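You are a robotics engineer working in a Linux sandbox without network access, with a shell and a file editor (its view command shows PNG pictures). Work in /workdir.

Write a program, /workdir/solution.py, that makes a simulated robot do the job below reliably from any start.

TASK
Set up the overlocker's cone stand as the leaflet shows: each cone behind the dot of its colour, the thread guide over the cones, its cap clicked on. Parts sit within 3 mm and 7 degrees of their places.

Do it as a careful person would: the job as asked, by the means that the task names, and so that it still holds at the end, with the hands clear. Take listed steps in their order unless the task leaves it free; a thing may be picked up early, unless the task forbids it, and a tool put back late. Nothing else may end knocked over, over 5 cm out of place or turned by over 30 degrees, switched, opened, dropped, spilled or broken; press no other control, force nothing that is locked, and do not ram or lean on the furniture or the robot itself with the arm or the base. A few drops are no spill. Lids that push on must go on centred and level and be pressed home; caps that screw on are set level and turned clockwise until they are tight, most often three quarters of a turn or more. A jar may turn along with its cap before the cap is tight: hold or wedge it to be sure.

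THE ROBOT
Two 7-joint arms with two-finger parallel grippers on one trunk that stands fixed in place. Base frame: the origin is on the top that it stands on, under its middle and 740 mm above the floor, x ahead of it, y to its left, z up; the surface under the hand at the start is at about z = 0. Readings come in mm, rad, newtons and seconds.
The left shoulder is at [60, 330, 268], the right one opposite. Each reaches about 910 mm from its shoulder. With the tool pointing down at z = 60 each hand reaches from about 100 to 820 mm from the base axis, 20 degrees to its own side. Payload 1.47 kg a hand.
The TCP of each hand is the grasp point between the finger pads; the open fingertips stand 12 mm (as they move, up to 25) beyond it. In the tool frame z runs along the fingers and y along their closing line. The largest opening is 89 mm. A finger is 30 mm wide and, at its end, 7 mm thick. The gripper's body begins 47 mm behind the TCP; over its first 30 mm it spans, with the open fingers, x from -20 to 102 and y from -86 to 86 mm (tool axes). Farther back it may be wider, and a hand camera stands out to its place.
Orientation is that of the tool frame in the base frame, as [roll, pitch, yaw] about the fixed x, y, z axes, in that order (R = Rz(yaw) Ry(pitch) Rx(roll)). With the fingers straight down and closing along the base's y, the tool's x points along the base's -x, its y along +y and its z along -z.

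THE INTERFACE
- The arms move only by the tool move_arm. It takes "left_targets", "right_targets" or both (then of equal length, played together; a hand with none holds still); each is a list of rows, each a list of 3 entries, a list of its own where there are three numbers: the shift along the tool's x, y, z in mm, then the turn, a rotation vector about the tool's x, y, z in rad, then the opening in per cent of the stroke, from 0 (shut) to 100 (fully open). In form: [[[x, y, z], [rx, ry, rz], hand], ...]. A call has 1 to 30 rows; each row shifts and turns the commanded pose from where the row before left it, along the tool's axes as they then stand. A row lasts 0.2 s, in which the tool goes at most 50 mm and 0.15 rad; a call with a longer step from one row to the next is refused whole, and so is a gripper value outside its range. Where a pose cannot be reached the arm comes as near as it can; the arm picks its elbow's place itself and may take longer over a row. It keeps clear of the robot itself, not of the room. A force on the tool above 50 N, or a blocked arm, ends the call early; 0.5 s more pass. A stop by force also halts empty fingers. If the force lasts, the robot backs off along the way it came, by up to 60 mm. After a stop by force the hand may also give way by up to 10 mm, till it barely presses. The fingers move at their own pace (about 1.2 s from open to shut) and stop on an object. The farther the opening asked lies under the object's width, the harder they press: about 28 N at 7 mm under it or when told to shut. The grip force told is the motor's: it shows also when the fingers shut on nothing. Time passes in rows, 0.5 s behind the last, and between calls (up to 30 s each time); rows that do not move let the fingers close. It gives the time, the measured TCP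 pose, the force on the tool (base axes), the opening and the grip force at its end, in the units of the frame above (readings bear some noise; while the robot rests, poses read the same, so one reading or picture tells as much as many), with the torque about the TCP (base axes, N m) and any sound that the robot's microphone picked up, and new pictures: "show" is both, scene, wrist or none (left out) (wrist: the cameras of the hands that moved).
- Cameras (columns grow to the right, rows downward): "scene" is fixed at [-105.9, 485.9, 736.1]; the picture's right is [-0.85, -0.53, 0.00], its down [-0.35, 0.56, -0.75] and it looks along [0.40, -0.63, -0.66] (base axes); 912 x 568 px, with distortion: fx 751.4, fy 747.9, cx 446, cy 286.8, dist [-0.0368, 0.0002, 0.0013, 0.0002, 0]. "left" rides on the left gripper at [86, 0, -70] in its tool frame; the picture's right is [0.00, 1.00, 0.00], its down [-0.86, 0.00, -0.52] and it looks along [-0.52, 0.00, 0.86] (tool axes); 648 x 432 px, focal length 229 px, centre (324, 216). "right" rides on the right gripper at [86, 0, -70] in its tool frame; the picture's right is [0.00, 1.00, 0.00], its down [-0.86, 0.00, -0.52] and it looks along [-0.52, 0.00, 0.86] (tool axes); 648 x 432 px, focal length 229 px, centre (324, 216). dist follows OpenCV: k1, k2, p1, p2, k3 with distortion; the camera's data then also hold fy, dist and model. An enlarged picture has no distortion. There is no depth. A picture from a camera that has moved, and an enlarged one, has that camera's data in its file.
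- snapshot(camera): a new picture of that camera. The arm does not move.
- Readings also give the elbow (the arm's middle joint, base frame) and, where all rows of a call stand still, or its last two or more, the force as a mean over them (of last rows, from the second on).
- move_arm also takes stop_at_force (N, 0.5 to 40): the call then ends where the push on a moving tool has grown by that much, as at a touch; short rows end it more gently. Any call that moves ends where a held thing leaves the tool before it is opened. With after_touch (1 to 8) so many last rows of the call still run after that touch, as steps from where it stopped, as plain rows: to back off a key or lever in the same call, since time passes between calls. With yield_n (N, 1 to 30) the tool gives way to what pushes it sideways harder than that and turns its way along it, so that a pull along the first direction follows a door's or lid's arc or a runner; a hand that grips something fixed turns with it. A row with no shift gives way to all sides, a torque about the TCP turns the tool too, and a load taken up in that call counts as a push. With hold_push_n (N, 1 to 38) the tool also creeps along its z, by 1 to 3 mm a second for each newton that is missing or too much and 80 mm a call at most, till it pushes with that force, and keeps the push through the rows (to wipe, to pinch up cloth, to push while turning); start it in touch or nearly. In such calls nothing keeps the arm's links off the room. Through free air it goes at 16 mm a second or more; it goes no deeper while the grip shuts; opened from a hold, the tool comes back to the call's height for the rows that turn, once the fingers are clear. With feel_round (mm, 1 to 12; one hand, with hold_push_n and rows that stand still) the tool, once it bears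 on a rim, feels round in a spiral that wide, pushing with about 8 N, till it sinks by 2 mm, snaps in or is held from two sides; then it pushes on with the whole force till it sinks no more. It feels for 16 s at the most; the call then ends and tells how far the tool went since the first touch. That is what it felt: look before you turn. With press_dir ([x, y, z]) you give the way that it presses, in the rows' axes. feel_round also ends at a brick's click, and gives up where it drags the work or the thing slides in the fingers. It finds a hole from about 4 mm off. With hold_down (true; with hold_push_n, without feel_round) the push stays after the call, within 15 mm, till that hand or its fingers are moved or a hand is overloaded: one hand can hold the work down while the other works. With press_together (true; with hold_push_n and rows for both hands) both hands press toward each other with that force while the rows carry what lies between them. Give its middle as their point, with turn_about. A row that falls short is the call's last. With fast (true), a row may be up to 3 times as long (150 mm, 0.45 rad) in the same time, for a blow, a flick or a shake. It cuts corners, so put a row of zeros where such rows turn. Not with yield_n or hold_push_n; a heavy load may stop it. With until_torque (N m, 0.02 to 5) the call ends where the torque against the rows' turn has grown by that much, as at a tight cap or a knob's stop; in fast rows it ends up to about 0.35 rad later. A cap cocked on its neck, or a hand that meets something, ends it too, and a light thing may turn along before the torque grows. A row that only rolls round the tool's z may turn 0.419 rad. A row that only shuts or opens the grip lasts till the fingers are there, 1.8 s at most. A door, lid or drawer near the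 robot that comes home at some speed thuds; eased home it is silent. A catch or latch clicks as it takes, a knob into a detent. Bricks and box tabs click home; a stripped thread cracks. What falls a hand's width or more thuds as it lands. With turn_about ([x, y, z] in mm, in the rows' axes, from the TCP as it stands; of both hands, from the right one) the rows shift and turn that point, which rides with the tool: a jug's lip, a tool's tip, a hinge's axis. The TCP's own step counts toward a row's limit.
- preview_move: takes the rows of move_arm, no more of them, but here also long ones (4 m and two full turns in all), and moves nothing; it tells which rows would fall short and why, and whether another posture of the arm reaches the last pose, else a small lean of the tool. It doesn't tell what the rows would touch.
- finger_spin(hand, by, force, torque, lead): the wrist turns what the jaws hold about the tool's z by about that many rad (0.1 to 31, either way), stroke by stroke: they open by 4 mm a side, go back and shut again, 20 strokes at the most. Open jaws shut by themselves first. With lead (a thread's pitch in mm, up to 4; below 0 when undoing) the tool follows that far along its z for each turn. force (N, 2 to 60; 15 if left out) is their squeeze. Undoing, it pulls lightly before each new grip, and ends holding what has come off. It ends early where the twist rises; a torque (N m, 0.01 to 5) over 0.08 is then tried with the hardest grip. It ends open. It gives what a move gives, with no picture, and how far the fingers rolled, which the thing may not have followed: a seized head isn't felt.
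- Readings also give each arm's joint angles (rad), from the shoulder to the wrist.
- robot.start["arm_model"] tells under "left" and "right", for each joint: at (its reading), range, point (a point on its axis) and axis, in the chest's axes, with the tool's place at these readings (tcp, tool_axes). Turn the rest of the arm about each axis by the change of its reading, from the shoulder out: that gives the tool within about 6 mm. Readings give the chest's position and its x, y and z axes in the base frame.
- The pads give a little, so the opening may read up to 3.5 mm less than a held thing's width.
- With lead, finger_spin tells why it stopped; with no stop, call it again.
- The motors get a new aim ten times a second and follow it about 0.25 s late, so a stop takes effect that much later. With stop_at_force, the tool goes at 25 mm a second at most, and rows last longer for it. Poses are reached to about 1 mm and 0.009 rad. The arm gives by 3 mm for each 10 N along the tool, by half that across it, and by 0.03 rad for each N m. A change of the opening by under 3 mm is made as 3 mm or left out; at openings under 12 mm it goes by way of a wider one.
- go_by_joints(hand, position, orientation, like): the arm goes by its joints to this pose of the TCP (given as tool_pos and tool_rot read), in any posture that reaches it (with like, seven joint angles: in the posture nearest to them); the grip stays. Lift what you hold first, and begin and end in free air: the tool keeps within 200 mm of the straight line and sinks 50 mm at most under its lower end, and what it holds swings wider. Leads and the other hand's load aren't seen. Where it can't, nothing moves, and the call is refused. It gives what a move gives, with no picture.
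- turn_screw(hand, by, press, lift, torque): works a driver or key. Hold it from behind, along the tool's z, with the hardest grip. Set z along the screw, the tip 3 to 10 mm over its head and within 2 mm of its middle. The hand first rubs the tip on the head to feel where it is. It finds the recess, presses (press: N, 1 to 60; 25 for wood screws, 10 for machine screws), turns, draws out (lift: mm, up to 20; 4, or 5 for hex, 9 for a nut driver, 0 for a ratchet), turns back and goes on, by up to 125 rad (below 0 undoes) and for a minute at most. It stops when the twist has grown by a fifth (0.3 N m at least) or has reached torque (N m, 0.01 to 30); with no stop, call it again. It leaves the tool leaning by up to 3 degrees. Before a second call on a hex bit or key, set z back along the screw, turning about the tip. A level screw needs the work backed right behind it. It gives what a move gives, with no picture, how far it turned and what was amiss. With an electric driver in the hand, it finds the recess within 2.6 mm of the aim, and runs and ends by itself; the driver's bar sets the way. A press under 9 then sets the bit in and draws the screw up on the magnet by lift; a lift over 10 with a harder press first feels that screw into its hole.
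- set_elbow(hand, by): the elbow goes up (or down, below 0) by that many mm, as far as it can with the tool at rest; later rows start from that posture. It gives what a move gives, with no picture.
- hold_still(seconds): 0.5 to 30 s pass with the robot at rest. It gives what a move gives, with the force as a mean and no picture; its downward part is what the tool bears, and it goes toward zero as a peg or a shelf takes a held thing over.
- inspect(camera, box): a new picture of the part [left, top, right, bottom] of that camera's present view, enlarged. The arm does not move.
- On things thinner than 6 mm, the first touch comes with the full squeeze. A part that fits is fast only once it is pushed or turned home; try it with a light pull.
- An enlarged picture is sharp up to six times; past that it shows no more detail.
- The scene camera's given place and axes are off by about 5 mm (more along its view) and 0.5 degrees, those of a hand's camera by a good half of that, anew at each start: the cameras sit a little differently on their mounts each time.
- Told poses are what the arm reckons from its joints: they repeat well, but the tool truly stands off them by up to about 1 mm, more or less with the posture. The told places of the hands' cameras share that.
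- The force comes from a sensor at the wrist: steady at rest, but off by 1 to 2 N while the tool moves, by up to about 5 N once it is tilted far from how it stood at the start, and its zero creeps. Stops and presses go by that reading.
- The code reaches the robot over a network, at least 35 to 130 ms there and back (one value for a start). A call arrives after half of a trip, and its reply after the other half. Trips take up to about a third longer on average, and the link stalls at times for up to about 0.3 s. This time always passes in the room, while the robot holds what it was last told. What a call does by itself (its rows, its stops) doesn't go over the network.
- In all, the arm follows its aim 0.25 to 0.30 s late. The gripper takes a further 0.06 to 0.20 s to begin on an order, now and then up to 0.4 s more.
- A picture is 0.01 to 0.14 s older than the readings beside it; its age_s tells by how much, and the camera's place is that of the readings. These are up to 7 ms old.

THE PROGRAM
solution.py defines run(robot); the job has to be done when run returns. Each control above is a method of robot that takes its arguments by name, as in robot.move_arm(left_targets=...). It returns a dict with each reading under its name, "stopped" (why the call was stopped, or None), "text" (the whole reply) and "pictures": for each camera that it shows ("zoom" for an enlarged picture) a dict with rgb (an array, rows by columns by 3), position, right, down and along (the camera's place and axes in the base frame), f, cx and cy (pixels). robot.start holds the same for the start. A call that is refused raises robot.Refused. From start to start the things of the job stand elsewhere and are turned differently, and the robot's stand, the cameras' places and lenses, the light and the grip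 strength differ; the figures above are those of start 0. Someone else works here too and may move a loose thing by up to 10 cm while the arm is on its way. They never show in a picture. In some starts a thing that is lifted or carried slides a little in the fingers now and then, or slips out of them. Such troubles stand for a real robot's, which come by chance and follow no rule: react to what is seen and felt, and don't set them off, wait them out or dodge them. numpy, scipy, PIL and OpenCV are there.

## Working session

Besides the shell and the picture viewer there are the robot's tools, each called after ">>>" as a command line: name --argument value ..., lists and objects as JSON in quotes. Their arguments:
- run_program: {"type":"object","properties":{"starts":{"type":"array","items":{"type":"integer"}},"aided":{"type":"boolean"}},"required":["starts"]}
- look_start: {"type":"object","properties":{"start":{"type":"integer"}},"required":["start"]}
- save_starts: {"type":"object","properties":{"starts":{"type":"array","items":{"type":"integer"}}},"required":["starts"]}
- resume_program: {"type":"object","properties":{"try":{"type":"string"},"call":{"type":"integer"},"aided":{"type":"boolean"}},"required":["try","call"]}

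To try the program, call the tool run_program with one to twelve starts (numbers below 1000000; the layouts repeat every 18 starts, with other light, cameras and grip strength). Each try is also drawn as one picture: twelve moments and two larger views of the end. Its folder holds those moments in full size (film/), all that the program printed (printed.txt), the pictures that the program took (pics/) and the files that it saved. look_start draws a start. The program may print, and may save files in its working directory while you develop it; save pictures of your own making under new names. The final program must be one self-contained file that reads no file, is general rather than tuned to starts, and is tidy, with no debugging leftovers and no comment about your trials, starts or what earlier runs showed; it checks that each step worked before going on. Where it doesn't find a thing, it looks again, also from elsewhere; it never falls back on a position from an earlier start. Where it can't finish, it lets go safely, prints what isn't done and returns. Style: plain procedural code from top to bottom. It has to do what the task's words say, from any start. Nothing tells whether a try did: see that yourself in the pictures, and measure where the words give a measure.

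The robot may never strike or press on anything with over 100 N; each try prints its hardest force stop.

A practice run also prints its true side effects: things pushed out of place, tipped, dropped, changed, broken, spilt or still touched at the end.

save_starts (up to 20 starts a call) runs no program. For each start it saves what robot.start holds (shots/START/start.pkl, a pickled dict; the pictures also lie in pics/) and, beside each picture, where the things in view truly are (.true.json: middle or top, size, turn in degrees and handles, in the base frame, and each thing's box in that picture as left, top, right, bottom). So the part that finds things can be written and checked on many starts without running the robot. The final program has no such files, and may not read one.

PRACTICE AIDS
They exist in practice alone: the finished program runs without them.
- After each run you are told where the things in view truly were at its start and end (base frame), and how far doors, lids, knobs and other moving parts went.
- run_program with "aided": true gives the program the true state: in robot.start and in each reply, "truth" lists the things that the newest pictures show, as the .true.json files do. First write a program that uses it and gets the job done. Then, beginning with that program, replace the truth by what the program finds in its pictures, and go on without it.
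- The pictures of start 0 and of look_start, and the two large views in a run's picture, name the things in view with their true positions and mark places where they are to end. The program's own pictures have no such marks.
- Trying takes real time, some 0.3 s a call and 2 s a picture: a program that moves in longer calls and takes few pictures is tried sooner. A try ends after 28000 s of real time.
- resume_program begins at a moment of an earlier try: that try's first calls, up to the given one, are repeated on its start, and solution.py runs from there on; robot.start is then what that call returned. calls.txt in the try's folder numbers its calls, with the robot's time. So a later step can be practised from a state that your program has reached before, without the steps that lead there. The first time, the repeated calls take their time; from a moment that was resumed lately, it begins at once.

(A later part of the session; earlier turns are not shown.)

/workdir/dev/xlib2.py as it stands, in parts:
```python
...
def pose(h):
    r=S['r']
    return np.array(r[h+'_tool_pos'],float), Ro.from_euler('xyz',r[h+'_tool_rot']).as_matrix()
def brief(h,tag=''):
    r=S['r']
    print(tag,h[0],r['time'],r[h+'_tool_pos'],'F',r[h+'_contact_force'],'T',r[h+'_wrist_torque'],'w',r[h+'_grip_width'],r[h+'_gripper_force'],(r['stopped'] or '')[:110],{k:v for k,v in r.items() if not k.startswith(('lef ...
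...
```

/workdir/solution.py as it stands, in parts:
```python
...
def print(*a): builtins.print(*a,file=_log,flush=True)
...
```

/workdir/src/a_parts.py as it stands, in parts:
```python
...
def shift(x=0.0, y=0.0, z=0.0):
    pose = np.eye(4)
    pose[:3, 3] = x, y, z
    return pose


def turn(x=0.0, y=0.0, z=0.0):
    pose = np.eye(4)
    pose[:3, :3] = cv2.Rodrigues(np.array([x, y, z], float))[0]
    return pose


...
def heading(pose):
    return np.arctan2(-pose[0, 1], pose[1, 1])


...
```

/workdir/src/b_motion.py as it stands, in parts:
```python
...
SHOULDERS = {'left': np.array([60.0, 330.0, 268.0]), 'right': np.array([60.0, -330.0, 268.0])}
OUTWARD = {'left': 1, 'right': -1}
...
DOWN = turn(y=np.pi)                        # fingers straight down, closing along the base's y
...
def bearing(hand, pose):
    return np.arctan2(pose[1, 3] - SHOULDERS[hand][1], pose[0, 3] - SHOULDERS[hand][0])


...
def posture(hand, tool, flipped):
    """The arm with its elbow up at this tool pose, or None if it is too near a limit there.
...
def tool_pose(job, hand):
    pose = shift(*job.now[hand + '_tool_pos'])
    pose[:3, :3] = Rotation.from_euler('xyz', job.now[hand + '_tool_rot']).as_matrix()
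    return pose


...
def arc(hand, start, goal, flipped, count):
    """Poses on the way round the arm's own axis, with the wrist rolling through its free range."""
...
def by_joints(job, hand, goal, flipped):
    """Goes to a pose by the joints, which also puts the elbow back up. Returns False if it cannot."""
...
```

>>> run_program --starts '[18,25,29,32,23,24,27,22]' --aided true

```text
start 18: the program ran to its end; ended at 210 s after 188 calls; force stops 0; side effects: none; picture: runs/018_start18/film.png
truly, at the start (base frame, mm): spool pin middle [182.0, 173.0, 59.0], turned -90.0 degrees; felt cushion middle [29.0, -429.0, 5.0], turned -20.0 degrees; cone holder middle [282.0, -415.0, 28.0], turned -90.0 degrees; yellow overlock cone middle [372.0, 45.0, 65.0], turned -90.0 degrees; spool pin middle [182.0, 121.0, 59.0], turned -90.0 degrees; felt cushion middle [39.0, -582.0, 5.0], turned 136.0 degrees; cone holder middle [327.0, -611.0, 28.0], turned -95.0 degrees; green overlock cone middle [272.0, 145.0, 65.0], turned -90.0 degrees; spool pin middle [182.0, 69.0, 59.0], turned -90.0 degrees; cone holder middle [353.0, -419.0, 28.0], turned -76.0 degrees; blue overlock cone middle [372.0, 145.0, 65.0], turned -90.0 degrees; spool pin middle [182.0, 17.0, 59.0], turned -90.0 degrees; felt cushion middle [282.0, -503.0, 14.0], turned -90.0 degrees; cone holder middle [350.0, -526.0, 28.0], turned -109.0 degrees; red overlock cone middle [272.0, 45.0, 65.0], turned -90.0 degrees; thick mast middle [357.0, -35.0, 92.0], turned -90.0 degrees
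truly, at the end (base frame, mm): spool pin middle [182.0, 173.0, 59.0], turned -90.0 degrees; felt cushion middle [29.0, -429.0, 5.0], turned -20.0 degrees; cone holder middle [282.0, -415.0, 28.0], turned -90.0 degrees; spool pin middle [182.0, 121.0, 59.0], turned -90.0 degrees; felt cushion middle [39.0, -582.0, 5.0], turned 136.0 degrees; cone holder middle [327.0, -611.0, 28.0], turned -95.0 degrees; green overlock cone middle [272.0, 145.0, 65.0], turned -90.0 degrees; spool pin middle [207.0, -238.0, 63.0], turned 109.0 degrees; felt cushion middle [235.0, -604.0, 14.0], turned -71.0 degrees; cone holder middle [353.0, -419.0, 28.0], turned -76.0 degrees; blue overlock cone middle [372.0, 145.0, 65.0], turned -90.0 degrees; spool pin middle [207.0, -314.0, 63.0], turned -100.0 degrees; felt cushion middle [282.0, -503.0, 14.0], turned -90.0 degrees; cone holder middle [350.0, -526.0, 28.0], turned -109.0 degrees; red overlock cone middle [272.0, 45.0, 65.0], turned -90.0 degrees; thick mast middle [357.0, -35.0, 92.0], turned -90.0 degrees

start 25: the program ran to its end; ended at 881 s after 637 calls; force stops 0; side effects: none; picture: runs/018_start25/film.png
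truly, at the start (base frame, mm): spool pin middle [232.0, 173.0, 59.0], turned -90.0 degrees; felt cushion middle [178.0, -425.0, 11.0], turned -57.0 degrees; cone holder middle [332.0, -415.0, 28.0], turned -90.0 degrees; yellow overlock cone middle [422.0, 45.0, 65.0], turned -90.0 degrees; spool pin middle [232.0, 121.0, 59.0], turned -90.0 degrees; cone holder middle [321.0, -572.0, 28.0], turned -46.0 degrees; green overlock cone middle [322.0, 145.0, 65.0], turned -90.0 degrees; spool pin middle [232.0, 69.0, 59.0], turned -90.0 degrees; cone holder middle [424.0, -415.0, 28.0], turned -90.0 degrees; blue overlock cone middle [420.0, 125.0, 65.0], turned -94.0 degrees; spool pin middle [232.0, 17.0, 59.0], turned -90.0 degrees; felt cushion middle [325.0, -489.0, 14.0], turned -156.0 degrees; cone holder middle [466.0, -546.0, 28.0], turned 105.0 degrees; red overlock cone middle [322.0, 45.0, 65.0], turned -90.0 degrees; thick mast middle [407.0, -35.0, 92.0], turned -90.0 degrees; thin mast middle [357.0, -355.0, 66.0], turned -90.0 degrees
truly, at the end (base frame, mm): felt cushion middle [256.0, -87.0, 36.0], turned 154.0 degrees; yellow overlock cone middle [257.0, -85.0, 97.0], turned -100.0 degrees; felt cushion middle [256.0, -314.0, 36.0], turned 117.0 degrees; green overlock cone middle [257.0, -161.0, 97.0], turned -120.0 degrees; felt cushion middle [258.0, -161.0, 36.0], turned 154.0 degrees; blue overlock cone middle [257.0, -238.0, 97.0], turned -125.0 degrees; felt cushion middle [257.0, -238.0, 36.0], turned 165.0 degrees; red overlock cone middle [257.0, -314.0, 97.0], turned -140.0 degrees; thick mast middle [307.0, -200.0, 100.0], turned -180.0 degrees; thin mast middle [357.0, -355.0, 66.0], turned -90.0 degrees; thread guide middle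 [414.0, -200.0, 28.0], turned -90.0 degrees; mast cap middle [428.0, -648.0, 12.0], turned 2.0 degrees

start 29: the program ran to its end; ended at 509 s after 343 calls; force stops 0; side effects: none; picture: runs/018_start29/film.png
truly, at the start (base frame, mm): spool pin middle [232.0, 473.0, 59.0], turned -90.0 degrees; felt cushion middle [144.0, -100.0, 5.0], turned 33.0 degrees; cone holder middle [307.0, -104.0, 28.0], turned 66.0 degrees; yellow overlock cone middle [433.0, 344.0, 65.0], turned -157.0 degrees; spool pin middle [232.0, 421.0, 59.0], turned -90.0 degrees; felt cushion middle [136.0, -227.0, 5.0], turned 168.0 degrees; cone holder middle [469.0, -288.0, 28.0], turned -136.0 degrees; green overlock cone middle [322.0, 445.0, 65.0], turned -90.0 degrees; spool pin middle [232.0, 369.0, 59.0], turned -90.0 degrees; felt cushion middle [252.0, -304.0, 14.0], turned -87.0 degrees; cone holder middle [420.0, -134.0, 28.0], turned -15.0 degrees; blue overlock cone middle [411.0, 464.0, 65.0], turned -35.0 degrees; spool pin middle [232.0, 317.0, 59.0], turned -90.0 degrees; felt cushion middle [335.0, -182.0, 14.0], turned -154.0 degrees; cone holder middle [393.0, -275.0, 28.0], turned 10.0 degrees; red overlock cone middle [322.0, 345.0, 65.0], turned -90.0 degrees
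truly, at the end (base frame, mm): spool pin middle [232.0, 473.0, 59.0], turned -90.0 degrees; yellow overlock cone middle [433.0, 344.0, 65.0], turned -157.0 degrees; spool pin middle [232.0, 421.0, 59.0], turned -90.0 degrees; felt cushion middle [136.0, -227.0, 5.0], turned 168.0 degrees; green overlock cone middle [322.0, 445.0, 65.0], turned -90.0 degrees; spool pin middle [232.0, 369.0, 59.0], turned -90.0 degrees; felt cushion middle [252.0, -304.0, 14.0], turned -87.0 degrees; blue overlock cone middle [411.0, 464.0, 65.0], turned -35.0 degrees; spool pin middle [232.0, 317.0, 59.0], turned -81.0 degrees; red overlock cone middle [322.0, 345.0, 65.0], turned -90.0 degrees; thick mast middle [407.0, 265.0, 92.0], turned -90.0 degrees; thread guide middle [414.0, 100.0, 28.0], turned -90.0 degrees

start 32: the program ran to its end; ended at 615 s after 426 calls; force stops 0; side effects: none; picture: runs/018_start32/film.png
truly, at the start (base frame, mm): spool pin middle [232.0, 273.0, 59.0], turned -90.0 degrees; felt cushion middle [179.0, -328.0, 11.0], turned 115.0 degrees; cone holder middle [363.0, -331.0, 28.0], turned 105.0 degrees; yellow overlock cone middle [410.0, 158.0, 65.0], turned -67.0 degrees; spool pin middle [232.0, 221.0, 59.0], turned -90.0 degrees; cone holder middle [362.0, -519.0, 28.0], turned 127.0 degrees; green overlock cone middle [322.0, 245.0, 65.0], turned -90.0 degrees; spool pin middle [232.0, 169.0, 59.0], turned -90.0 degrees; felt cushion middle [247.0, -450.0, 14.0], turned -18.0 degrees; cone holder middle [424.0, -315.0, 28.0], turned -90.0 degrees; blue overlock cone middle [422.0, 245.0, 65.0], turned -90.0 degrees; spool pin middle [232.0, 117.0, 59.0], turned -90.0 degrees; felt cushion middle [354.0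, -407.0, 14.0], turned -111.0 degrees; cone holder middle [437.0, -392.0, 28.0], turned 116.0 degrees; red overlock cone middle [322.0, 145.0, 65.0], turned -90.0 degrees; thick mast middle [407.0, 65.0, 92.0], turned -90.0 degrees
truly, at the end (base frame, mm): spool pin middle [232.0, 272.0, 59.0], turned -100.0 degrees; felt cushion middle [179.0, -328.0, 11.0], turned 115.0 degrees; cone holder middle [363.0, -331.0, 28.0], turned 105.0 degrees; yellow overlock cone middle [410.0, 158.0, 65.0], turned -67.0 degrees; spool pin middle [257.0, -62.0, 63.0], turned -90.0 degrees; felt cushion middle [97.0, -467.0, 5.0], turned 52.0 degrees; green overlock cone middle [322.0, 245.0, 65.0], turned -90.0 degrees; spool pin middle [257.0, -138.0, 63.0], turned -110.0 degrees; felt cushion middle [247.0, -450.0, 14.0], turned -18.0 degrees; cone holder middle [424.0, -315.0, 28.0], turned -90.0 degrees; blue overlock cone middle [422.0, 245.0, 65.0], turned -90.0 degrees; spool pin middle [257.0, -214.0, 63.0], turned -120.0 degrees; felt cushion middle [354.0, -407.0, 14.0], turned -111.0 degrees; cone holder middle [437.0, -392.0, 28.0], turned 116.0 degrees; red overlock cone middle [322.0, 145.0, 65.0], turned -90.0 degrees; thick mast middle [407.0, 65.0, 92.0], turned -90.0 degrees

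start 23: the program ran to its end; ended at 478 s after 342 calls; force stops 0; side effects: none; picture: runs/018_start23/film.png
truly, at the start (base frame, mm): spool pin middle [232.0, 173.0, 59.0], turned -90.0 degrees; cone holder middle [312.0, -435.0, 28.0], turned 71.0 degrees; yellow overlock cone middle [408.0, 34.0, 65.0], turned -123.0 degrees; spool pin middle [232.0, 121.0, 59.0], turned -90.0 degrees; cone holder middle [332.0, -591.0, 28.0], turned -90.0 degrees; green overlock cone middle [322.0, 145.0, 65.0], turned -90.0 degrees; spool pin middle [232.0, 69.0, 59.0], turned -90.0 degrees; felt cushion middle [37.0, -570.0, 5.0], turned 167.0 degrees; cone holder middle [424.0, -391.0, 28.0], turned 176.0 degrees; blue overlock cone middle [437.0, 136.0, 65.0], turned 14.0 degrees; spool pin middle [232.0, 17.0, 59.0], turned -90.0 degrees; felt cushion middle [350.0, -523.0, 14.0], turned -77.0 degrees; cone holder middle [415.0, -639.0, 26.0], turned 83.0 degrees; red overlock cone middle [322.0, 45.0, 65.0], turned -90.0 degrees; thick mast middle [407.0, -35.0, 92.0], turned -90.0 degrees; thin mast middle [357.0, -355.0, 66.0], turned -90.0 degrees
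truly, at the end (base frame, mm): spool pin middle [257.0, -86.0, 63.0], turned -89.0 degrees; felt cushion middle [257.0, -162.0, 36.0], turned 122.0 degrees; cone holder middle [312.0, -435.0, 28.0], turned 71.0 degrees; yellow overlock cone middle [408.0, 34.0, 65.0], turned -123.0 degrees; spool pin middle [257.0, -162.0, 63.0], turned -91.0 degrees; felt cushion middle [257.0, -314.0, 36.0], turned -132.0 degrees; cone holder middle [332.0, -591.0, 28.0], turned -90.0 degrees; green overlock cone middle [322.0, 145.0, 65.0], turned -90.0 degrees; spool pin middle [257.0, -237.0, 63.0], turned -109.0 degrees; felt cushion middle [287.0, -267.0, 36.0], turned -73.0 degrees; cone holder middle [424.0, -391.0, 28.0], turned 176.0 degrees; blue overlock cone middle [437.0, 136.0, 65.0], turned 14.0 degrees; spool pin middle [257.0, -314.0, 63.0], turned -110.0 degrees; felt cushion middle [257.0, -237.0, 42.0], turned -109.0 degrees; cone holder middle [415.0, -639.0, 26.0], turned 82.0 degrees; red overlock cone middle [322.0, 45.0, 65.0], turned -90.0 degrees

start 24: the program ran to its end; ended at 530 s after 379 calls; force stops 0; side effects: none; picture: runs/018_start24/film.png
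truly, at the start (base frame, mm): spool pin middle [232.0, 373.0, 59.0], turned -90.0 degrees; cone holder middle [377.0, -218.0, 28.0], turned 78.0 degrees; yellow overlock cone middle [422.0, 245.0, 65.0], turned -90.0 degrees; spool pin middle [232.0, 321.0, 59.0], turned -90.0 degrees; felt cushion middle [240.0, -303.0, 14.0], turned -90.0 degrees; cone holder middle [350.0, -329.0, 28.0], turned -143.0 degrees; green overlock cone middle [322.0, 345.0, 65.0], turned -90.0 degrees; spool pin middle [232.0, 269.0, 59.0], turned -90.0 degrees; felt cushion middle [272.0, -425.0, 14.0], turned -118.0 degrees; cone holder middle [441.0, -209.0, 28.0], turned -94.0 degrees; blue overlock cone middle [436.0, 333.0, 65.0], turned 116.0 degrees; spool pin middle [232.0, 217.0, 59.0], turned -90.0 degrees; felt cushion middle [479.0, -372.0, 12.0], turned 89.0 degrees; cone holder middle [424.0, -303.0, 28.0], turned -90.0 degrees; red overlock cone middle [322.0, 245.0, 65.0], turned -90.0 degrees; thick mast middle [407.0, 165.0, 92.0], turned -90.0 degrees
truly, at the end (base frame, mm): spool pin middle [232.0, 373.0, 59.0], turned -90.0 degrees; felt cushion middle [111.0, -203.0, 5.0], turned -23.0 degrees; cone holder middle [377.0, -218.0, 28.0], turned 78.0 degrees; yellow overlock cone middle [422.0, 245.0, 65.0], turned -90.0 degrees; spool pin middle [232.0, 321.0, 59.0], turned -90.0 degrees; felt cushion middle [240.0, -303.0, 14.0], turned -90.0 degrees; cone holder middle [350.0, -329.0, 28.0], turned -143.0 degrees; green overlock cone middle [322.0, 345.0, 65.0], turned -90.0 degrees; spool pin middle [232.0, 269.0, 59.0], turned -99.0 degrees; felt cushion middle [272.0, -425.0, 14.0], turned -118.0 degrees; cone holder middle [441.0, -209.0, 28.0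], turned -94.0 degrees; blue overlock cone middle [436.0, 333.0, 65.0], turned 116.0 degrees; spool pin middle [257.0, -114.0, 63.0], turned -119.0 degrees; felt cushion middle [480.0, -372.0, 12.0], turned 89.0 degrees; cone holder middle [424.0, -303.0, 28.0], turned -90.0 degrees; red overlock cone middle [322.0, 245.0, 65.0], turned -90.0 degrees

start 27: the program ran to its end; ended at 695 s after 532 calls; force stops 0; side effects: none; picture: runs/018_start27/film.png
truly, at the start (base frame, mm): spool pin middle [232.0, 173.0, 59.0], turned -90.0 degrees; felt cushion middle [196.0, -405.0, 14.0], turned 7.0 degrees; cone holder middle [332.0, -415.0, 28.0], turned -90.0 degrees; yellow overlock cone middle [422.0, 45.0, 65.0], turned -90.0 degrees; spool pin middle [232.0, 121.0, 59.0], turned -90.0 degrees; felt cushion middle [124.0, -505.0, 5.0], turned 25.0 degrees; cone holder middle [406.0, -510.0, 28.0], turned -102.0 degrees; green overlock cone middle [322.0, 145.0, 65.0], turned -90.0 degrees; spool pin middle [232.0, 69.0, 59.0], turned -90.0 degrees; felt cushion middle [86.0, -599.0, 5.0], turned 44.0 degrees; cone holder middle [403.0, -375.0, 28.0], turned -5.0 degrees; blue overlock cone middle [422.0, 145.0, 65.0], turned -90.0 degrees; spool pin middle [232.0, 17.0, 59.0], turned -90.0 degrees; felt cushion middle [319.0, -634.0, 13.0], turned 118.0 degrees; cone holder middle [467.0, -592.0, 28.0], turned 10.0 degrees; red overlock cone middle [322.0, 45.0, 65.0], turned -90.0 degrees
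truly, at the end (base frame, mm): felt cushion middle [257.0, -238.0, 36.0], turned -43.0 degrees; yellow overlock cone middle [257.0, -85.0, 97.0], turned -90.0 degrees; felt cushion middle [257.0, -85.0, 36.0], turned 170.0 degrees; green overlock cone middle [258.0, -162.0, 97.0], turned -120.0 degrees; felt cushion middle [257.0, -314.0, 36.0], turned -116.0 degrees; blue overlock cone middle [258.0, -237.0, 97.0], turned -60.0 degrees; felt cushion middle [257.0, -162.0, 36.0], turned 145.0 degrees; red overlock cone middle [257.0, -314.0, 97.0], turned -140.0 degrees; thick mast middle [407.0, -35.0, 92.0], turned -90.0 degrees; thin mast middle [357.0, -355.0, 66.0], turned -90.0 degrees; thread guide middle [414.0, -200.0, 28.0], turned -90.0 degrees; mast cap middle [405.0, -578.0, 19.0], turned -30.0 degrees

start 22: the program ran to its end; ended at 608 s after 449 calls; force stops 0; side effects: none; picture: runs/018_start22/film.png
truly, at the start (base frame, mm): spool pin middle [232.0, 173.0, 59.0], turned -90.0 degrees; felt cushion middle [235.0, -445.0, 14.0], turned 106.0 degrees; cone holder middle [329.0, -436.0, 28.0], turned 113.0 degrees; yellow overlock cone middle [422.0, 45.0, 65.0], turned -90.0 degrees; spool pin middle [232.0, 121.0, 59.0], turned -90.0 degrees; felt cushion middle [109.0, -513.0, 5.0], turned -170.0 degrees; cone holder middle [371.0, -597.0, 28.0], turned -26.0 degrees; green overlock cone middle [322.0, 145.0, 65.0], turned -90.0 degrees; spool pin middle [232.0, 69.0, 59.0], turned -90.0 degrees; felt cushion middle [251.0, -528.0, 14.0], turned -153.0 degrees; cone holder middle [406.0, -438.0, 28.0], turned -163.0 degrees; blue overlock cone middle [422.0, 145.0, 65.0], turned -90.0 degrees; spool pin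 middle [232.0, 17.0, 59.0], turned -90.0 degrees; felt cushion middle [346.0, -510.0, 14.0], turned 15.0 degrees; cone holder middle [484.0, -617.0, 25.0], turned -88.0 degrees; red overlock cone middle [322.0, 45.0, 65.0], turned -90.0 degrees
truly, at the end (base frame, mm): spool pin middle [257.0, -86.0, 63.0], turned -90.0 degrees; felt cushion middle [257.0, -237.0, 36.0], turned 116.0 degrees; cone holder middle [257.0, -238.0, 60.0], turned 163.0 degrees; yellow overlock cone middle [422.0, 45.0, 65.0], turned -90.0 degrees; spool pin middle [257.0, -162.0, 63.0], turned -90.0 degrees; felt cushion middle [258.0, -85.0, 36.0], turned -132.0 degrees; green overlock cone middle [322.0, 145.0, 65.0], turned -90.0 degrees; spool pin middle [257.0, -238.0, 63.0], turned -100.0 degrees; felt cushion middle [257.0, -314.0, 36.0], turned -33.0 degrees; cone holder middle [257.0, -162.0, 60.0], turned -153.0 degrees; blue overlock cone middle [257.0, -237.0, 97.0], turned -108.0 degrees; felt cushion middle [257.0, -162.0, 36.0], turned 65.0 degrees; cone holder middle [257.0, -86.0, 60.0], turned 132.0 degrees; red overlock cone middle [257.0, -315.0, 97.0], turned 150.0 degrees; thick mast middle [407.0, -35.0, 92.0], turned -90.0 degrees; thin mast middle [357.0, -355.0, 66.0], turned -90.0 degrees
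```

```bash
cd /workdir; cat > dev/brief.sh <<'E'
#!/bin/bash
# brief.sh DIR... : events of a run
for d in "$@"; do echo "##### $d"; awk '/^==/{step=$0; next} /^ take/{take=$0; next} /heard|left the tool/ && /^   #/ {print step " |" $0; next} /^   #/{next} /truth|^new/{next} {print step " | " $0}' $d/log.txt | sed -E 's/#[0-9]+ (REFUSED|preview)/\1/' | cut -c1-${W:-210} | uniq -c | awk '{k=$0; sub(/^ *[0-9]+ /,"",k); if(!(k in s)){s[k]=1; print}}' | head -${N:-14}; done
E
chmod +x dev/brief.sh; dev/brief.sh runs/018_start*
```

```text
##### runs/018_start18
      1 == pin 0 | REFUSED go_by_joints it found no way there; nothing moved [ 207.  -314.   285.8]
      1 == pin 1 | REFUSED go_by_joints it found no way there; nothing moved [ 207.  -238.   285.8]
      1 == pin 2 | REFUSED go_by_joints it found no way there; nothing moved [182. 121. 230.]
      1 == pin 2 | pin 3: the right arm fell short
      1 == pin 2 | Not done: pin 3, pin 4, felt 1, felt 2, felt 3, felt 4, holder 1, holder 2, holder 3, holder 4, cone 1, cone 2, cone 3, cone 4, thick mast 1, thin mast 1, guide 1, cap 1
##### runs/018_start22
      1 == pin 0 | REFUSED go_by_joints it found no way there; nothing moved [ 257.  -314.   285.8]
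      1 == pin 1 | REFUSED go_by_joints it found no way there; nothing moved [ 257.  -238.   285.8]
      1 == felt 2 | REFUSED go_by_joints it found no way there; nothing moved [ 257. -162.  230.]
      1 == holder 0 | REFUSED go_by_joints it found no way there; nothing moved [ 257.  -314.   242.9]
      1 == holder 2 | REFUSED go_by_joints it found no way there; nothing moved [ 257.  -162.   242.9]
      1 == cone 0 | REFUSED go_by_joints it found no way there; nothing moved [ 257. -314.  304.]
      1 == cone 1 |   #411 554s r m [422.3 144.8 307.8] F [ 0.5 -0.3  0.3] w 0.0 2.1   stopped in row 4 (right hand): the held thing left the tool; the commanded pose is now the {'heard': 'thud'}
      1 == cone 1 | cone 2: it slipped out of the fingers
      1 == cone 1 | cone 2: the left arm fell short
      1 == cone 1 | CRASH Traceback (most recent call last):
      1 == cone 1 |   File "solution.py", line 790, in fit_part
      1 == cone 1 |     put_in(job, plan, slot)
      1 == cone 1 |     ~~~~~~^^^^^^^^^^^^^^^^^
      1 == cone 1 |   File "solution.py", line 717, in put_in
##### runs/018_start23
      1 == pin 0 | REFUSED go_by_joints it found no way there; nothing moved [ 257.  -314.   285.8]
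      1 == pin 1 | REFUSED go_by_joints it found no way there; nothing moved [ 257.  -238.   285.8]
      1 == felt 0 |   #174 232s r J [ 257.1 -313.5  229.8] F [ 0.1 -0.4  0. ] w 48.7 0.1  [ 0.4 -0.4 -0.2  2.4  3.  -1.1 -1.2] stopped (right hand): the held thing left the tool; the commanded pose is now the measured 
      1 == felt 0 | felt 1: it slipped out of the fingers
      1 == felt 0 | REFUSED go_by_joints it found no way there; nothing moved [ 257. -314.  230.]
      1 == felt 1 | REFUSED go_by_joints it found no way there; nothing moved [ 257. -238.  230.]
      1 == felt 1 | felt 2: the right arm fell short
      1 == felt 3 | Not done: felt 4, holder 1, holder 2, holder 3, holder 4, cone 1, cone 2, cone 3, cone 4, thick mast 1, thin mast 1, guide 1, cap 1
##### runs/018_start24
      1 == pin 0 | REFUSED go_by_joints it found no way there; nothing moved [232. 217. 230.]
      1 == pin 1 | REFUSED go_by_joints it found no way there; nothing moved [257.  -38.  285.8]
      1 == pin 1 | pin 2: the left arm fell short
      1 == pin 1 | REFUSED go_by_joints it found no way there; nothing moved [232.  269.  285.8]
      1 == pin 1 | MOVED pin [232. 271.   9.] [235.5 271.    9.1]
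      1 == pin 1 | MOVED pin [234.5 271.    9.1] [232. 269.   9.]
      1 == pin 1 | Not done: pin 2, pin 3, pin 4, felt 1, felt 2, felt 3, felt 4, holder 1, holder 2, holder 3, holder 4, cone 1, cone 2, cone 3, cone 4, thick mast 1, thin mast 1, guide 1, cap 1
##### runs/018_start25
      1 == pin 0 | REFUSED go_by_joints it found no way there; nothing moved [ 257.  -314.   309.8]
      1 == pin 1 | REFUSED go_by_joints it found no way there; nothing moved [ 257.  -238.   309.8]
      1 == felt 3 |   #269 367s r m [ 235.1 -472.3   33.9] F [ 0.  -0.5  0.4] w 49.0 4.2   stopped in row 1 (right hand): the held thing left the tool; the commanded pose is now the 
      1 == felt 3 | felt 4: it slipped out of the fingers
      1 == felt 3 |   #279 379s r m [ 235.1 -470.1   34. ] F [0.1 0.1 0.4] w 51.7 1.0   stopped in row 1 (right hand): the held thing left the tool; the commanded pose is now the 
      1 == holder 0 | REFUSED go_by_joints it found no way there; nothing moved [ 257.  -314.   266.9]
      1 == holder 1 | REFUSED go_by_joints it found no way there; nothing moved [ 257.  -238.   266.9]
      1 == holder 1 |   #343 464s r m [ 393.8 -351.3  266.8] F [-0.6  0.   0.7] w 0.0 19.8   stopped in row 3 (right hand): the held thing left the tool; the commanded pose is now the {'heard': 'thud'}
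      1 == holder 1 | holder 2: it slipped out of the fingers
      1 == holder 2 | REFUSED go_by_joints it found no way there; nothing moved [ 257.  -162.   266.9]
      1 == holder 3 | REFUSED go_by_joints it found no way there; nothing moved [257.  -86.  266.9]
      1 == cone 0 | REFUSED go_by_joints it found no way there; nothing moved [ 257. -314.  328.]
      1 == cone 3 | cone 4: it does not go into its seat
      1 == thin mast 0 | Not done: thin mast 1, guide 1, cap 1
##### runs/018_start27
      1 == pin 0 | REFUSED go_by_joints it found no way there; nothing moved [ 257.  -314.   285.8]
      1 == pin 1 | REFUSED go_by_joints it found no way there; nothing moved [ 257.  -238.   285.8]
      1 == felt 1 | preview right hand would fall short: row 5 (row 5: the arm would meet the robot's body; short by 9.0 mm and 0.0 rad; no clear posture reaches the last pose from here; it does with the tool turned by
      1 == holder 0 | holder 1: the fingers did not close on it
      1 == holder 0 | holder 1: it is not where it was seen
      1 == holder 0 | REFUSED go_by_joints it found no way there; nothing moved [ 257.  -314.   242.9]
      1 == holder 2 | REFUSED go_by_joints it found no way there; nothing moved [ 257.  -162.   242.9]
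      1 == cone 0 | REFUSED go_by_joints it found no way there; nothing moved [ 257. -314.  304.]
      1 == thick mast 0 | Not done: thick mast 1, thin mast 1, guide 1, cap 1
##### runs/018_start29
      1 == pin 0 | REFUSED go_by_joints it found no way there; nothing moved [257.  -14.  285.8]
      1 == pin 0 | pin 1: the left arm fell short
      1 == pin 0 | Not done: pin 1, pin 2, pin 3, pin 4, felt 1, felt 2, felt 3, felt 4, holder 1, holder 2, holder 3, holder 4, cone 1, cone 2, cone 3, cone 4, thick mast 1, thin mast 1, guide 1, cap 1
##### runs/018_start32
      1 == pin 2 | REFUSED go_by_joints it found no way there; nothing moved [232. 221. 230.]
      1 == pin 3 | REFUSED go_by_joints it found no way there; nothing moved [257.   14.  309.8]
      1 == pin 3 | pin 4: the left arm fell short
      1 == pin 3 | REFUSED go_by_joints it found no way there; nothing moved [231.  272.  309.8]
      1 == pin 3 | Not done: pin 4, felt 1, felt 2, felt 3, felt 4, holder 1, holder 2, holder 3, holder 4, cone 1, cone 2, cone 3, cone 4, thick mast 1, thin mast 1, guide 1, cap 1
```

```bash
cd /workdir; c(){ sed -E 's/ +/ /g; s/stopped in row/@/; s/the commanded pose.*//' | cut -c1-${1:-170}; }; grep -n -B6 -A6 "pin 3: the right arm fell short" runs/018_start18/log.txt | head -16 | c; echo; grep -n -m1 -B9 -A1 "left arm fell short" runs/018_start29/log.txt | c;  grep -m1 -B9 -A1 "left arm fell short" runs/018_start32/log.txt | c; echo; grep -m1 -B12 -A6 "felt 4: it slipped" runs/018_start25/log.txt | c; echo;  grep -m1 -B22 -A3 "cone 4: it does not" runs/018_start25/log.txt | c
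```

```text
101- take pin [182. 121. 9.] lean 0.00 right cost 12 flip True True toollean 0.00
102-#115 REFUSED go_by_joints it found no way there; nothing moved [182. 121. 230.]
103- #116 148s r m [ 241.3 -161.9 230.1] F [ 0.2 -0.3 0.1] w 29.7 0.0 
104- #117 150s r m [250.7 -72.9 230.6] F [0.2 0.1 0. ] w 29.7 0.1 
105- #118 152s r m [231.4 24.1 230.6] F [ 0.2 0.1 -0.1] w 29.7 0.2 
106- #119 155s r m [191.5 101.3 231.2] F [0. 0.2 0.3] w 29.7 0.0 {'right hand out of reach, approached as far as the arm can': 'row 5 (row 5: the arm would meet the other
107:pin 3: the right arm fell short
108- #120 156s r m [191.6 101.1 231.2] F [0.3 0.1 0.3] w 29.7 0.1 
109- take pin [182. 121. 9.] lean 0.00 right cost 12 flip True True toollean 0.00
110-#121 REFUSED go_by_joints it found no way there; nothing moved [182. 121. 230.]
111- #122 157s r m [189.7 106.4 230.2] F [ 0.6 -0.1 0. ] w 29.7 0.1 
112- #123 158s r m [187.2 111.6 230.3] F [0.3 0. 0.2] w 29.7 0.1 
113- #124 159s r m [184.5 116.3 229.8] F [0.1 0. 0.2] w 29.7 0.0 
114- #125 160s r m [184.8 116.1 230.1] F [0. 0.3 0.2] w 29.7 0.0 {'right hand out of reach, approached as far as the arm can': 'row 1 (row 1: the arm would meet the other
115:pin 3: the right arm fell short
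116- #126 161s r m [184.8 116.1 230. ] F [0.1 0.1 0.3] w 29.7 0.1 

55- #69 89s l m [232.5 317.2 89.2] F [ 0. -0.1 0.3] w 30.4 0.1 [6] 
56- #70 91s l m [232.4 317.2 89.1] F [-0.3 -0.3 0.3] w 8.0 23.5 
57- #71 93s l m [232.3 317.1 117.8] F [-0.3 0. -0.2] w 8.0 24.1 [12] 
58- #72 94s l m [231.9 316.9 285.9] F [-0.2 -0.1 -0.2] w 8.0 24.1 
59-#73 REFUSED go_by_joints it found no way there; nothing moved [257. -14. 285.8]
60- #74 96s l m [276.6 259.2 286.4] F [ 0.2 0.1 -0.4] w 8.0 23.7 
61- #75 97s l m [300.3 178.7 285.9] F [-0.2 -0.1 -0.6] w 8.0 23.8 
62- #76 98s l m [295.4 84.9 285.8] F [-0.3 -0.1 -0.5] w 8.0 23.9 
63- #77 100s l m [269.5 18.1 286. ] F [ 0. -0.1 -0.4] w 8.0 24.2 {'left hand out of reach, approached as far as the arm can': 'row 3 (row 3: joint 1 at its end (1 is at t
64:pin 1: the left arm fell short
65- #78 104s l J [232.1 316.4 285.8] F [ 0. 0. -0.3] w 8.0 23.6 [ 0.3 -0.5 -0.2 2.4 3.1 -1.3 2. ] 
 #146 189s l m [232.5 272.6 89.6] F [0.2 0. 0.2] w 29.7 0.1 [6] 
 #147 190s l m [232.5 272.6 89.6] F [ 0.1 -0.3 0.5] w 8.0 26.8 
 #148 192s l m [232. 272.6 118. ] F [ 0.4 0.1 -0.3] w 8.0 27.1 [12] 
 #149 194s l m [231.9 272.6 309.9] F [ 0.7 0. -0.3] w 8.0 27.0 
#150 REFUSED go_by_joints it found no way there; nothing moved [257. 14. 309.8]
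 #151 195s l m [261.1 222. 309.6] F [ 0.6 0.2 -0.3] w 8.0 26.7 
 #152 196s l m [277.4 159. 309.7] F [ 0.2 0. -0.4] w 8.0 26.8 
 #153 198s l m [276.2 88.8 309.8] F [ 0.6 -0.1 -0.4] w 8.0 26.8 
 #154 199s l m [257.8 18.6 309.6] F [-0.2 -0.1 -0.6] w 8.0 26.7 {'left hand out of reach, approached as far as the arm can': 'row 2 (row 2: joint 1 at its end (1 is at th
pin 4: the left arm fell short
 #155 202s l J [231.5 273.8 309.8] F [ 0.2 -0.3 -0.4] w 8.0 27.2 [ 0.6 -0.5 -0.2 2.3 3.1 -1.4 1.7] 

 #256 347s r m [ 176.9 -456.6 257. ] F [-0.1 0. 0.3] w 47.5 5.5 
 #257 351s r J [ 246.6 -409.3 256.7] F [0.3 0.3 0.4] w 47.5 5.1 [-0. -0.4 0. 2.4 2.8 -1.2 1.9] 
 #258 352s r m [ 234.5 -470.7 56. ] F [ 0.1 -0.2 0.5] w 47.5 5.3 
 #259 355s r m [ 234.5 -476.9 37.1] F [0.1 0.2 0.5] w 47.5 5.5 [4] @ 9 (right hand): touch; the 
 #260 356s r m [ 234.6 -476.9 37. ] F [0.1 0.1 0.5] w 68.0 0.1 
 #261 358s r m [ 245.5 -410.2 254.6] F [ 0.7 -0.3 0.5] w 68.0 0.0 
 take felt [ 235. -472.9 9. ] lean 0.00 right cost 6 flip True True toollean 0.00
 #262 360s r J [ 234.7 -472.7 254.3] F [ 0.2 -0.1 0.5] w 68.0 0.1 [-0.4 -0.3 -0.2 2.3 3.1 -1.2 2.1] 
 #265 362s r m [ 234.7 -472.4 74.2] F [0. 0.1 0.5] w 68.0 0.0 
 #267 363s r m [ 234.9 -471.1 53. ] F [ 0.1 -0.1 0.8] w 68.0 0.0 
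 #268 365s r m [ 235. -472. 33.9] F [0.4 0.1 0.4] w 68.0 0.0 [6] 
 #269 367s r m [ 235.1 -472.3 33.9] F [ 0. -0.5 0.4] w 49.0 4.2 @ 1 (right hand): the held thing left the tool; 
felt 4: it slipped out of the fingers
 #270 368s r m [ 234.9 -472.1 33.7] F [ 0.1 -0.3 0.6] w 68.0 0.0 
 #271 370s r m [ 235.1 -472.8 253.8] F [-0.2 0. 0.2] w 68.0 0.1 
 take felt [ 235. -472. 9.] lean 0.00 right cost 6 flip True True toollean 0.00
 #272 372s r J [ 234.9 -471.6 254.1] F [0.2 0.2 0.6] w 68.0 0.1 [-0.4 -0.3 -0.2 2.3 3.1 -1.2 2.4] 
 #275 374s r m [ 234.4 -471.4 73.8] F [-0.1 0.1 0.4] w 68.0 0.0 
 #277 376s r m [ 234.8 -470.2 53.6] F [-0.1 0.4 0.7] w 68.0 0.0 

 #522 712s r m [258.1 -85.8 147.3] F [-0.4 -0.4 2.4] w 44.1 23.9 [5] @ 3 (right hand): touch; the 
 #523 713s r m [258.4 -85. 146. ] F [-0.9 -1.4 8.8] w 44.1 24.1 [10, 2] 
 #524 715s r m [258.4 -85. 146.8] F [-0.5 -0.6 4.2] w 44.1 23.5 [5] @ 3 (right hand): touch; the 
 #525 716s r m [258. -85.2 145.8] F [-0.5 -1.2 9.5] w 44.1 23.3 [10, 2] 
 #526 717s r m [257.8 -85.6 146.5] F [-0.2 -0.4 4.5] w 44.1 23.5 [5] @ 3 (right hand): touch; the 
 #527 719s r m [257.7 -85.4 146.2] F [-0.2 -0.6 8.1] w 44.1 23.6 [10, 2] 
 #528 720s r m [257.8 -85.1 146.7] F [-0.5 -0.4 4.6] w 44.1 23.4 [5] @ 3 (right hand): touch; the 
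 #529 722s r m [257.7 -85.1 146.1] F [-0.7 -0.7 9.2] w 44.1 23.4 [10, 2] 
 #530 723s r m [257.4 -86.7 292.2] F [-0.2 0.4 -0.6] w 44.1 23.8 
 seat truth [('pin', [257.0, -86.0, 13.0], 0), ('felt', [256.0, -87.0, 31.0], 0), ('cone', [258.0, -87.0, 186.0], 0), ('holder', [256.0, -86.0, 41.0], 0)]
 grip truth [(array([-0.1, 0.7, 7.2]), 0)]
 #533 724s r m [256.6 -85.5 219. ] F [ 0.1 0. -0.7] w 44.1 23.3 
 #534 727s r m [256.3 -85.7 207.6] F [0. 0.4 0. ] w 44.1 23.5 [5] 
 #535 730s r m [257.1 -85.3 147.6] F [-0.1 0. 1.4] w 44.1 23.3 [5] 
 #536 731s r m [257.2 -84.9 146.9] F [0. 0.1 2.3] w 44.1 23.1 [5] @ 4 (right hand): touch; the 
 #537 733s r m [257.1 -84.5 146. ] F [-1.3 -1.1 8.8] w 44.1 23.4 [10, 2] 
 #538 734s r m [256.8 -84.9 146.7] F [-0.2 -0.3 4.2] w 44.1 23.5 [5] @ 3 (right hand): touch; the 
 #539 736s r m [257.1 -84.8 145.9] F [-1.1 -0.7 9.3] w 44.1 23.2 [10, 2] 
 #540 737s r m [256.8 -85.4 146.6] F [-0.1 -0.3 4.4] w 44.1 22.9 [5] @ 3 (right hand): touch; the 
 #541 738s r m [257.1 -85.2 145.8] F [-1.9 -0.6 10.1] w 44.1 23.2 [10, 2] 
 #542 740s r m [257.2 -84.4 146.6] F [-0.5 -0.9 4.6] w 44.1 23.4 [5] @ 3 (right hand): touch; the 
 #543 741s r m [257.1 -84.7 145.8] F [-0.5 -1.1 9.1] w 44.1 23.4 [10, 2] 
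cone 4: it does not go into its seat
 #544 743s r m [256.5 -85.8 323.4] F [ 0. 0.3 -0.7] w 44.1 23.6 
 #545 745s r J [421.7 44.7 328.2] F [ 0.3 0.5 -0.4] w 44.1 23.5 [ 0.7 0.1 0.1 1.6 -0. 1.4 -0.6] 
 #546 748s r m [421.9 45.4 147.9] F [-0.2 0.2 -0.7] w 44.1 23.3 
```

```bash
cd /workdir; cat src/a_parts.py src/b_motion.py > solution.py; cat >> solution.py <<'E'
np.set_printoptions(precision=2,suppress=True,linewidth=200)
def leaning(hand,pose,d):
    a=bearing(hand,pose); out=turn(*(d*-OUTWARD[hand]*np.array([np.cos(a),np.sin(a),0])))@pose; out[:3,3]=pose[:3,3]; return out
def run(robot):
    log=open('log.txt','w')
    def P(*a): print(*a,file=log,flush=True)
    job=SimpleNamespace(robot=robot,now=robot.start,heard='',opening={'left':0}); hand='left'
    job.aim={h:tool_pose(job,h) for h in SHOULDERS}
    A=shift(232,317,286)@turn(z=heading(job.aim[hand]))@DOWN; B=shift(257,-14,286)@DOWN
    sign=1 if posture(hand,leaning(hand,A,.3),True) else -1; P('sign',sign)
    def go(tag,T):
        ok=by_joints(job,hand,T,True); P(tag,ok,job.now['time'],np.array(job.now['left_joint angles']),np.array(job.now['left_tool_pos'])); return ok
    for d in (.12,.2):
        d*=sign; P('d',d)
        go('A~',leaning(hand,A,d)); go('B~',leaning(hand,B,d)); go('B',B); go('A~',leaning(hand,A,d)); go('A',A); go('B~',leaning(hand,B,d)); go('A',A)
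        M=arc(hand,A,B,True,2)[0]; go('M~',leaning(hand,M,d)); go('B',B); go('M~',leaning(hand,M,d)); go('A',A)
    for p in (.4,.8): go('pitch',A@turn(y=p)); go('A',A); go('pitch',A@turn(y=-p)); go('A',A)
E
```

```text
(no output)
```

>>> resume_program --try "018_start29" --call 72

```text
start 29: the program ran to its end; ended at 128 s after 28 calls; force stops 0; side effects: cs pin3 is still touched; picture: runs/019_start29/film.png
truly, at the start (base frame, mm): spool pin middle [232.0, 473.0, 59.0], turned -90.0 degrees; felt cushion middle [144.0, -100.0, 5.0], turned 33.0 degrees; cone holder middle [307.0, -104.0, 28.0], turned 66.0 degrees; yellow overlock cone middle [433.0, 344.0, 65.0], turned -157.0 degrees; spool pin middle [232.0, 421.0, 59.0], turned -90.0 degrees; felt cushion middle [136.0, -227.0, 5.0], turned 168.0 degrees; cone holder middle [469.0, -288.0, 28.0], turned -136.0 degrees; green overlock cone middle [322.0, 445.0, 65.0], turned -90.0 degrees; spool pin middle [232.0, 369.0, 59.0], turned -90.0 degrees; felt cushion middle [252.0, -304.0, 14.0], turned -87.0 degrees; cone holder middle [420.0, -134.0, 28.0], turned -15.0 degrees; blue overlock cone middle [411.0, 464.0, 65.0], turned -35.0 degrees; spool pin middle [232.0, 317.0, 59.0], turned -90.0 degrees; felt cushion middle [335.0, -182.0, 14.0], turned -154.0 degrees; cone holder middle [393.0, -275.0, 28.0], turned 10.0 degrees; red overlock cone middle [322.0, 345.0, 65.0], turned -90.0 degrees
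truly, at the end (base frame, mm): spool pin middle [232.0, 473.0, 59.0], turned -90.0 degrees; cone holder middle [307.0, -104.0, 28.0], turned 66.0 degrees; yellow overlock cone middle [433.0, 344.0, 65.0], turned -157.0 degrees; spool pin middle [232.0, 421.0, 59.0], turned -90.0 degrees; felt cushion middle [136.0, -227.0, 5.0], turned 168.0 degrees; green overlock cone middle [322.0, 445.0, 65.0], turned -90.0 degrees; spool pin middle [232.0, 369.0, 59.0], turned -90.0 degrees; felt cushion middle [252.0, -304.0, 14.0], turned -87.0 degrees; cone holder middle [420.0, -134.0, 28.0], turned -15.0 degrees; blue overlock cone middle [411.0, 464.0, 65.0], turned -35.0 degrees; spool pin middle [232.0, 317.0, 256.0], turned -90.0 degrees; red overlock cone middle [322.0, 345.0, 65.0], turned -90.0 degrees; thick mast middle [407.0, 265.0, 92.0], turned -90.0 degrees; thin mast middle [357.0, -55.0, 66.0], turned -90.0 degrees; thread guide middle [414.0, 100.0, 28.0], turned -90.0 degrees; cone stand base middle [266.0, 100.0, 29.0], turned -90.0 degrees
```

```bash
cd /workdir; cat runs/019_start29/log.txt
```

```text
sign -1
d -0.12
A~ True 95.1 [ 0.32 -0.52 -0.03  2.37  3.   -1.32  2.07] [232.3 317.  285.7]
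B~ True 97.0 [ 1.05  0.25  0.1   1.57  2.99 -1.34  1.18] [256.6 -14.7 286.1]
B True 98.2 [ 0.78  0.25  0.34  1.57  3.06 -1.33  1.13] [257.4 -13.8 286.1]
A~ False 98.2 [ 0.78  0.25  0.34  1.57  3.06 -1.33  1.13] [257.4 -13.8 286.1]
A False 98.2 [ 0.78  0.25  0.34  1.57  3.06 -1.33  1.13] [257.4 -13.8 286.1]
B~ True 99.4 [ 1.07  0.25  0.08  1.57  3.   -1.33  1.18] [257.6 -13.8 286.2]
A False 99.4 [ 1.07  0.25  0.08  1.57  3.   -1.33  1.18] [257.6 -13.8 286.2]
M~ True 101.6 [ 0.82 -0.14 -0.12  2.03  3.   -1.26  1.61] [300.5 177.7 286.5]
B False 101.6 [ 0.82 -0.14 -0.12  2.03  3.   -1.26  1.61] [300.5 177.7 286.5]
M~ True 103.3 [ 0.82 -0.14 -0.12  2.03  3.   -1.26  1.61] [300.5 177.7 286.4]
A True 105.4 [ 0.35 -0.54 -0.16  2.37  3.06 -1.31  1.97] [232.4 316.2 285.6]
d -0.2
A~ True 107.2 [ 0.33 -0.5   0.03  2.37  2.96 -1.33  2.15] [231.9 316.7 285.7]
B~ True 109.0 [ 1.14  0.26  0.06  1.58  2.92 -1.34  1.25] [256.3 -14.6 285.8]
B True 110.2 [ 0.77  0.26  0.35  1.57  3.06 -1.33  1.13] [257.  -14.1 286.2]
A~ False 110.2 [ 0.77  0.26  0.35  1.57  3.06 -1.33  1.13] [257.  -14.1 286.2]
A False 110.2 [ 0.77  0.26  0.35  1.57  3.06 -1.33  1.13] [257.  -14.1 286.2]
B~ True 111.6 [ 1.14  0.26  0.05  1.58  2.92 -1.35  1.25] [257.3 -13.6 286.1]
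A True 113.3 [ 0.34 -0.54 -0.15  2.37  3.06 -1.31  1.98] [231.6 317.4 286.2]
M~ True 114.8 [ 0.78 -0.12 -0.03  2.04  2.93 -1.28  1.7 ] [300.7 177.7 285.8]
B True 116.3 [ 0.78  0.26  0.34  1.57  3.06 -1.33  1.13] [256.5 -14.1 286.1]
M~ True 118.6 [ 0.74 -0.13  0.01  2.03  2.94 -1.27  1.68] [300.6 177.7 286.3]
A True 119.8 [ 0.34 -0.54 -0.15  2.37  3.06 -1.31  1.98] [231.5 316.7 285.5]
pitch False 119.8 [ 0.34 -0.54 -0.15  2.37  3.06 -1.31  1.98] [231.5 316.7 285.5]
A True 121.5 [ 0.34 -0.54 -0.15  2.37  3.06 -1.31  1.98] [231.6 316.6 286.5]
pitch True 122.7 [ 0.55 -0.36 -0.02  2.35  2.83 -1.43  2.37] [232.6 317.2 286. ]
A True 124.0 [ 0.34 -0.54 -0.15  2.37  3.06 -1.31  1.97] [231.7 316.6 285.4]
pitch False 124.0 [ 0.34 -0.54 -0.15  2.37  3.06 -1.31  1.97] [231.7 316.6 285.4]
A True 124.8 [ 0.34 -0.54 -0.15  2.36  3.06 -1.31  1.98] [231.7 316.7 286.5]
pitch True 126.4 [ 0.69 -0.11  0.05  2.36  2.69 -1.57  2.65] [232.  317.1 286.2]
A True 128.0 [ 0.34 -0.54 -0.15  2.37  3.06 -1.31  1.97] [232.2 317.1 286. ]
```

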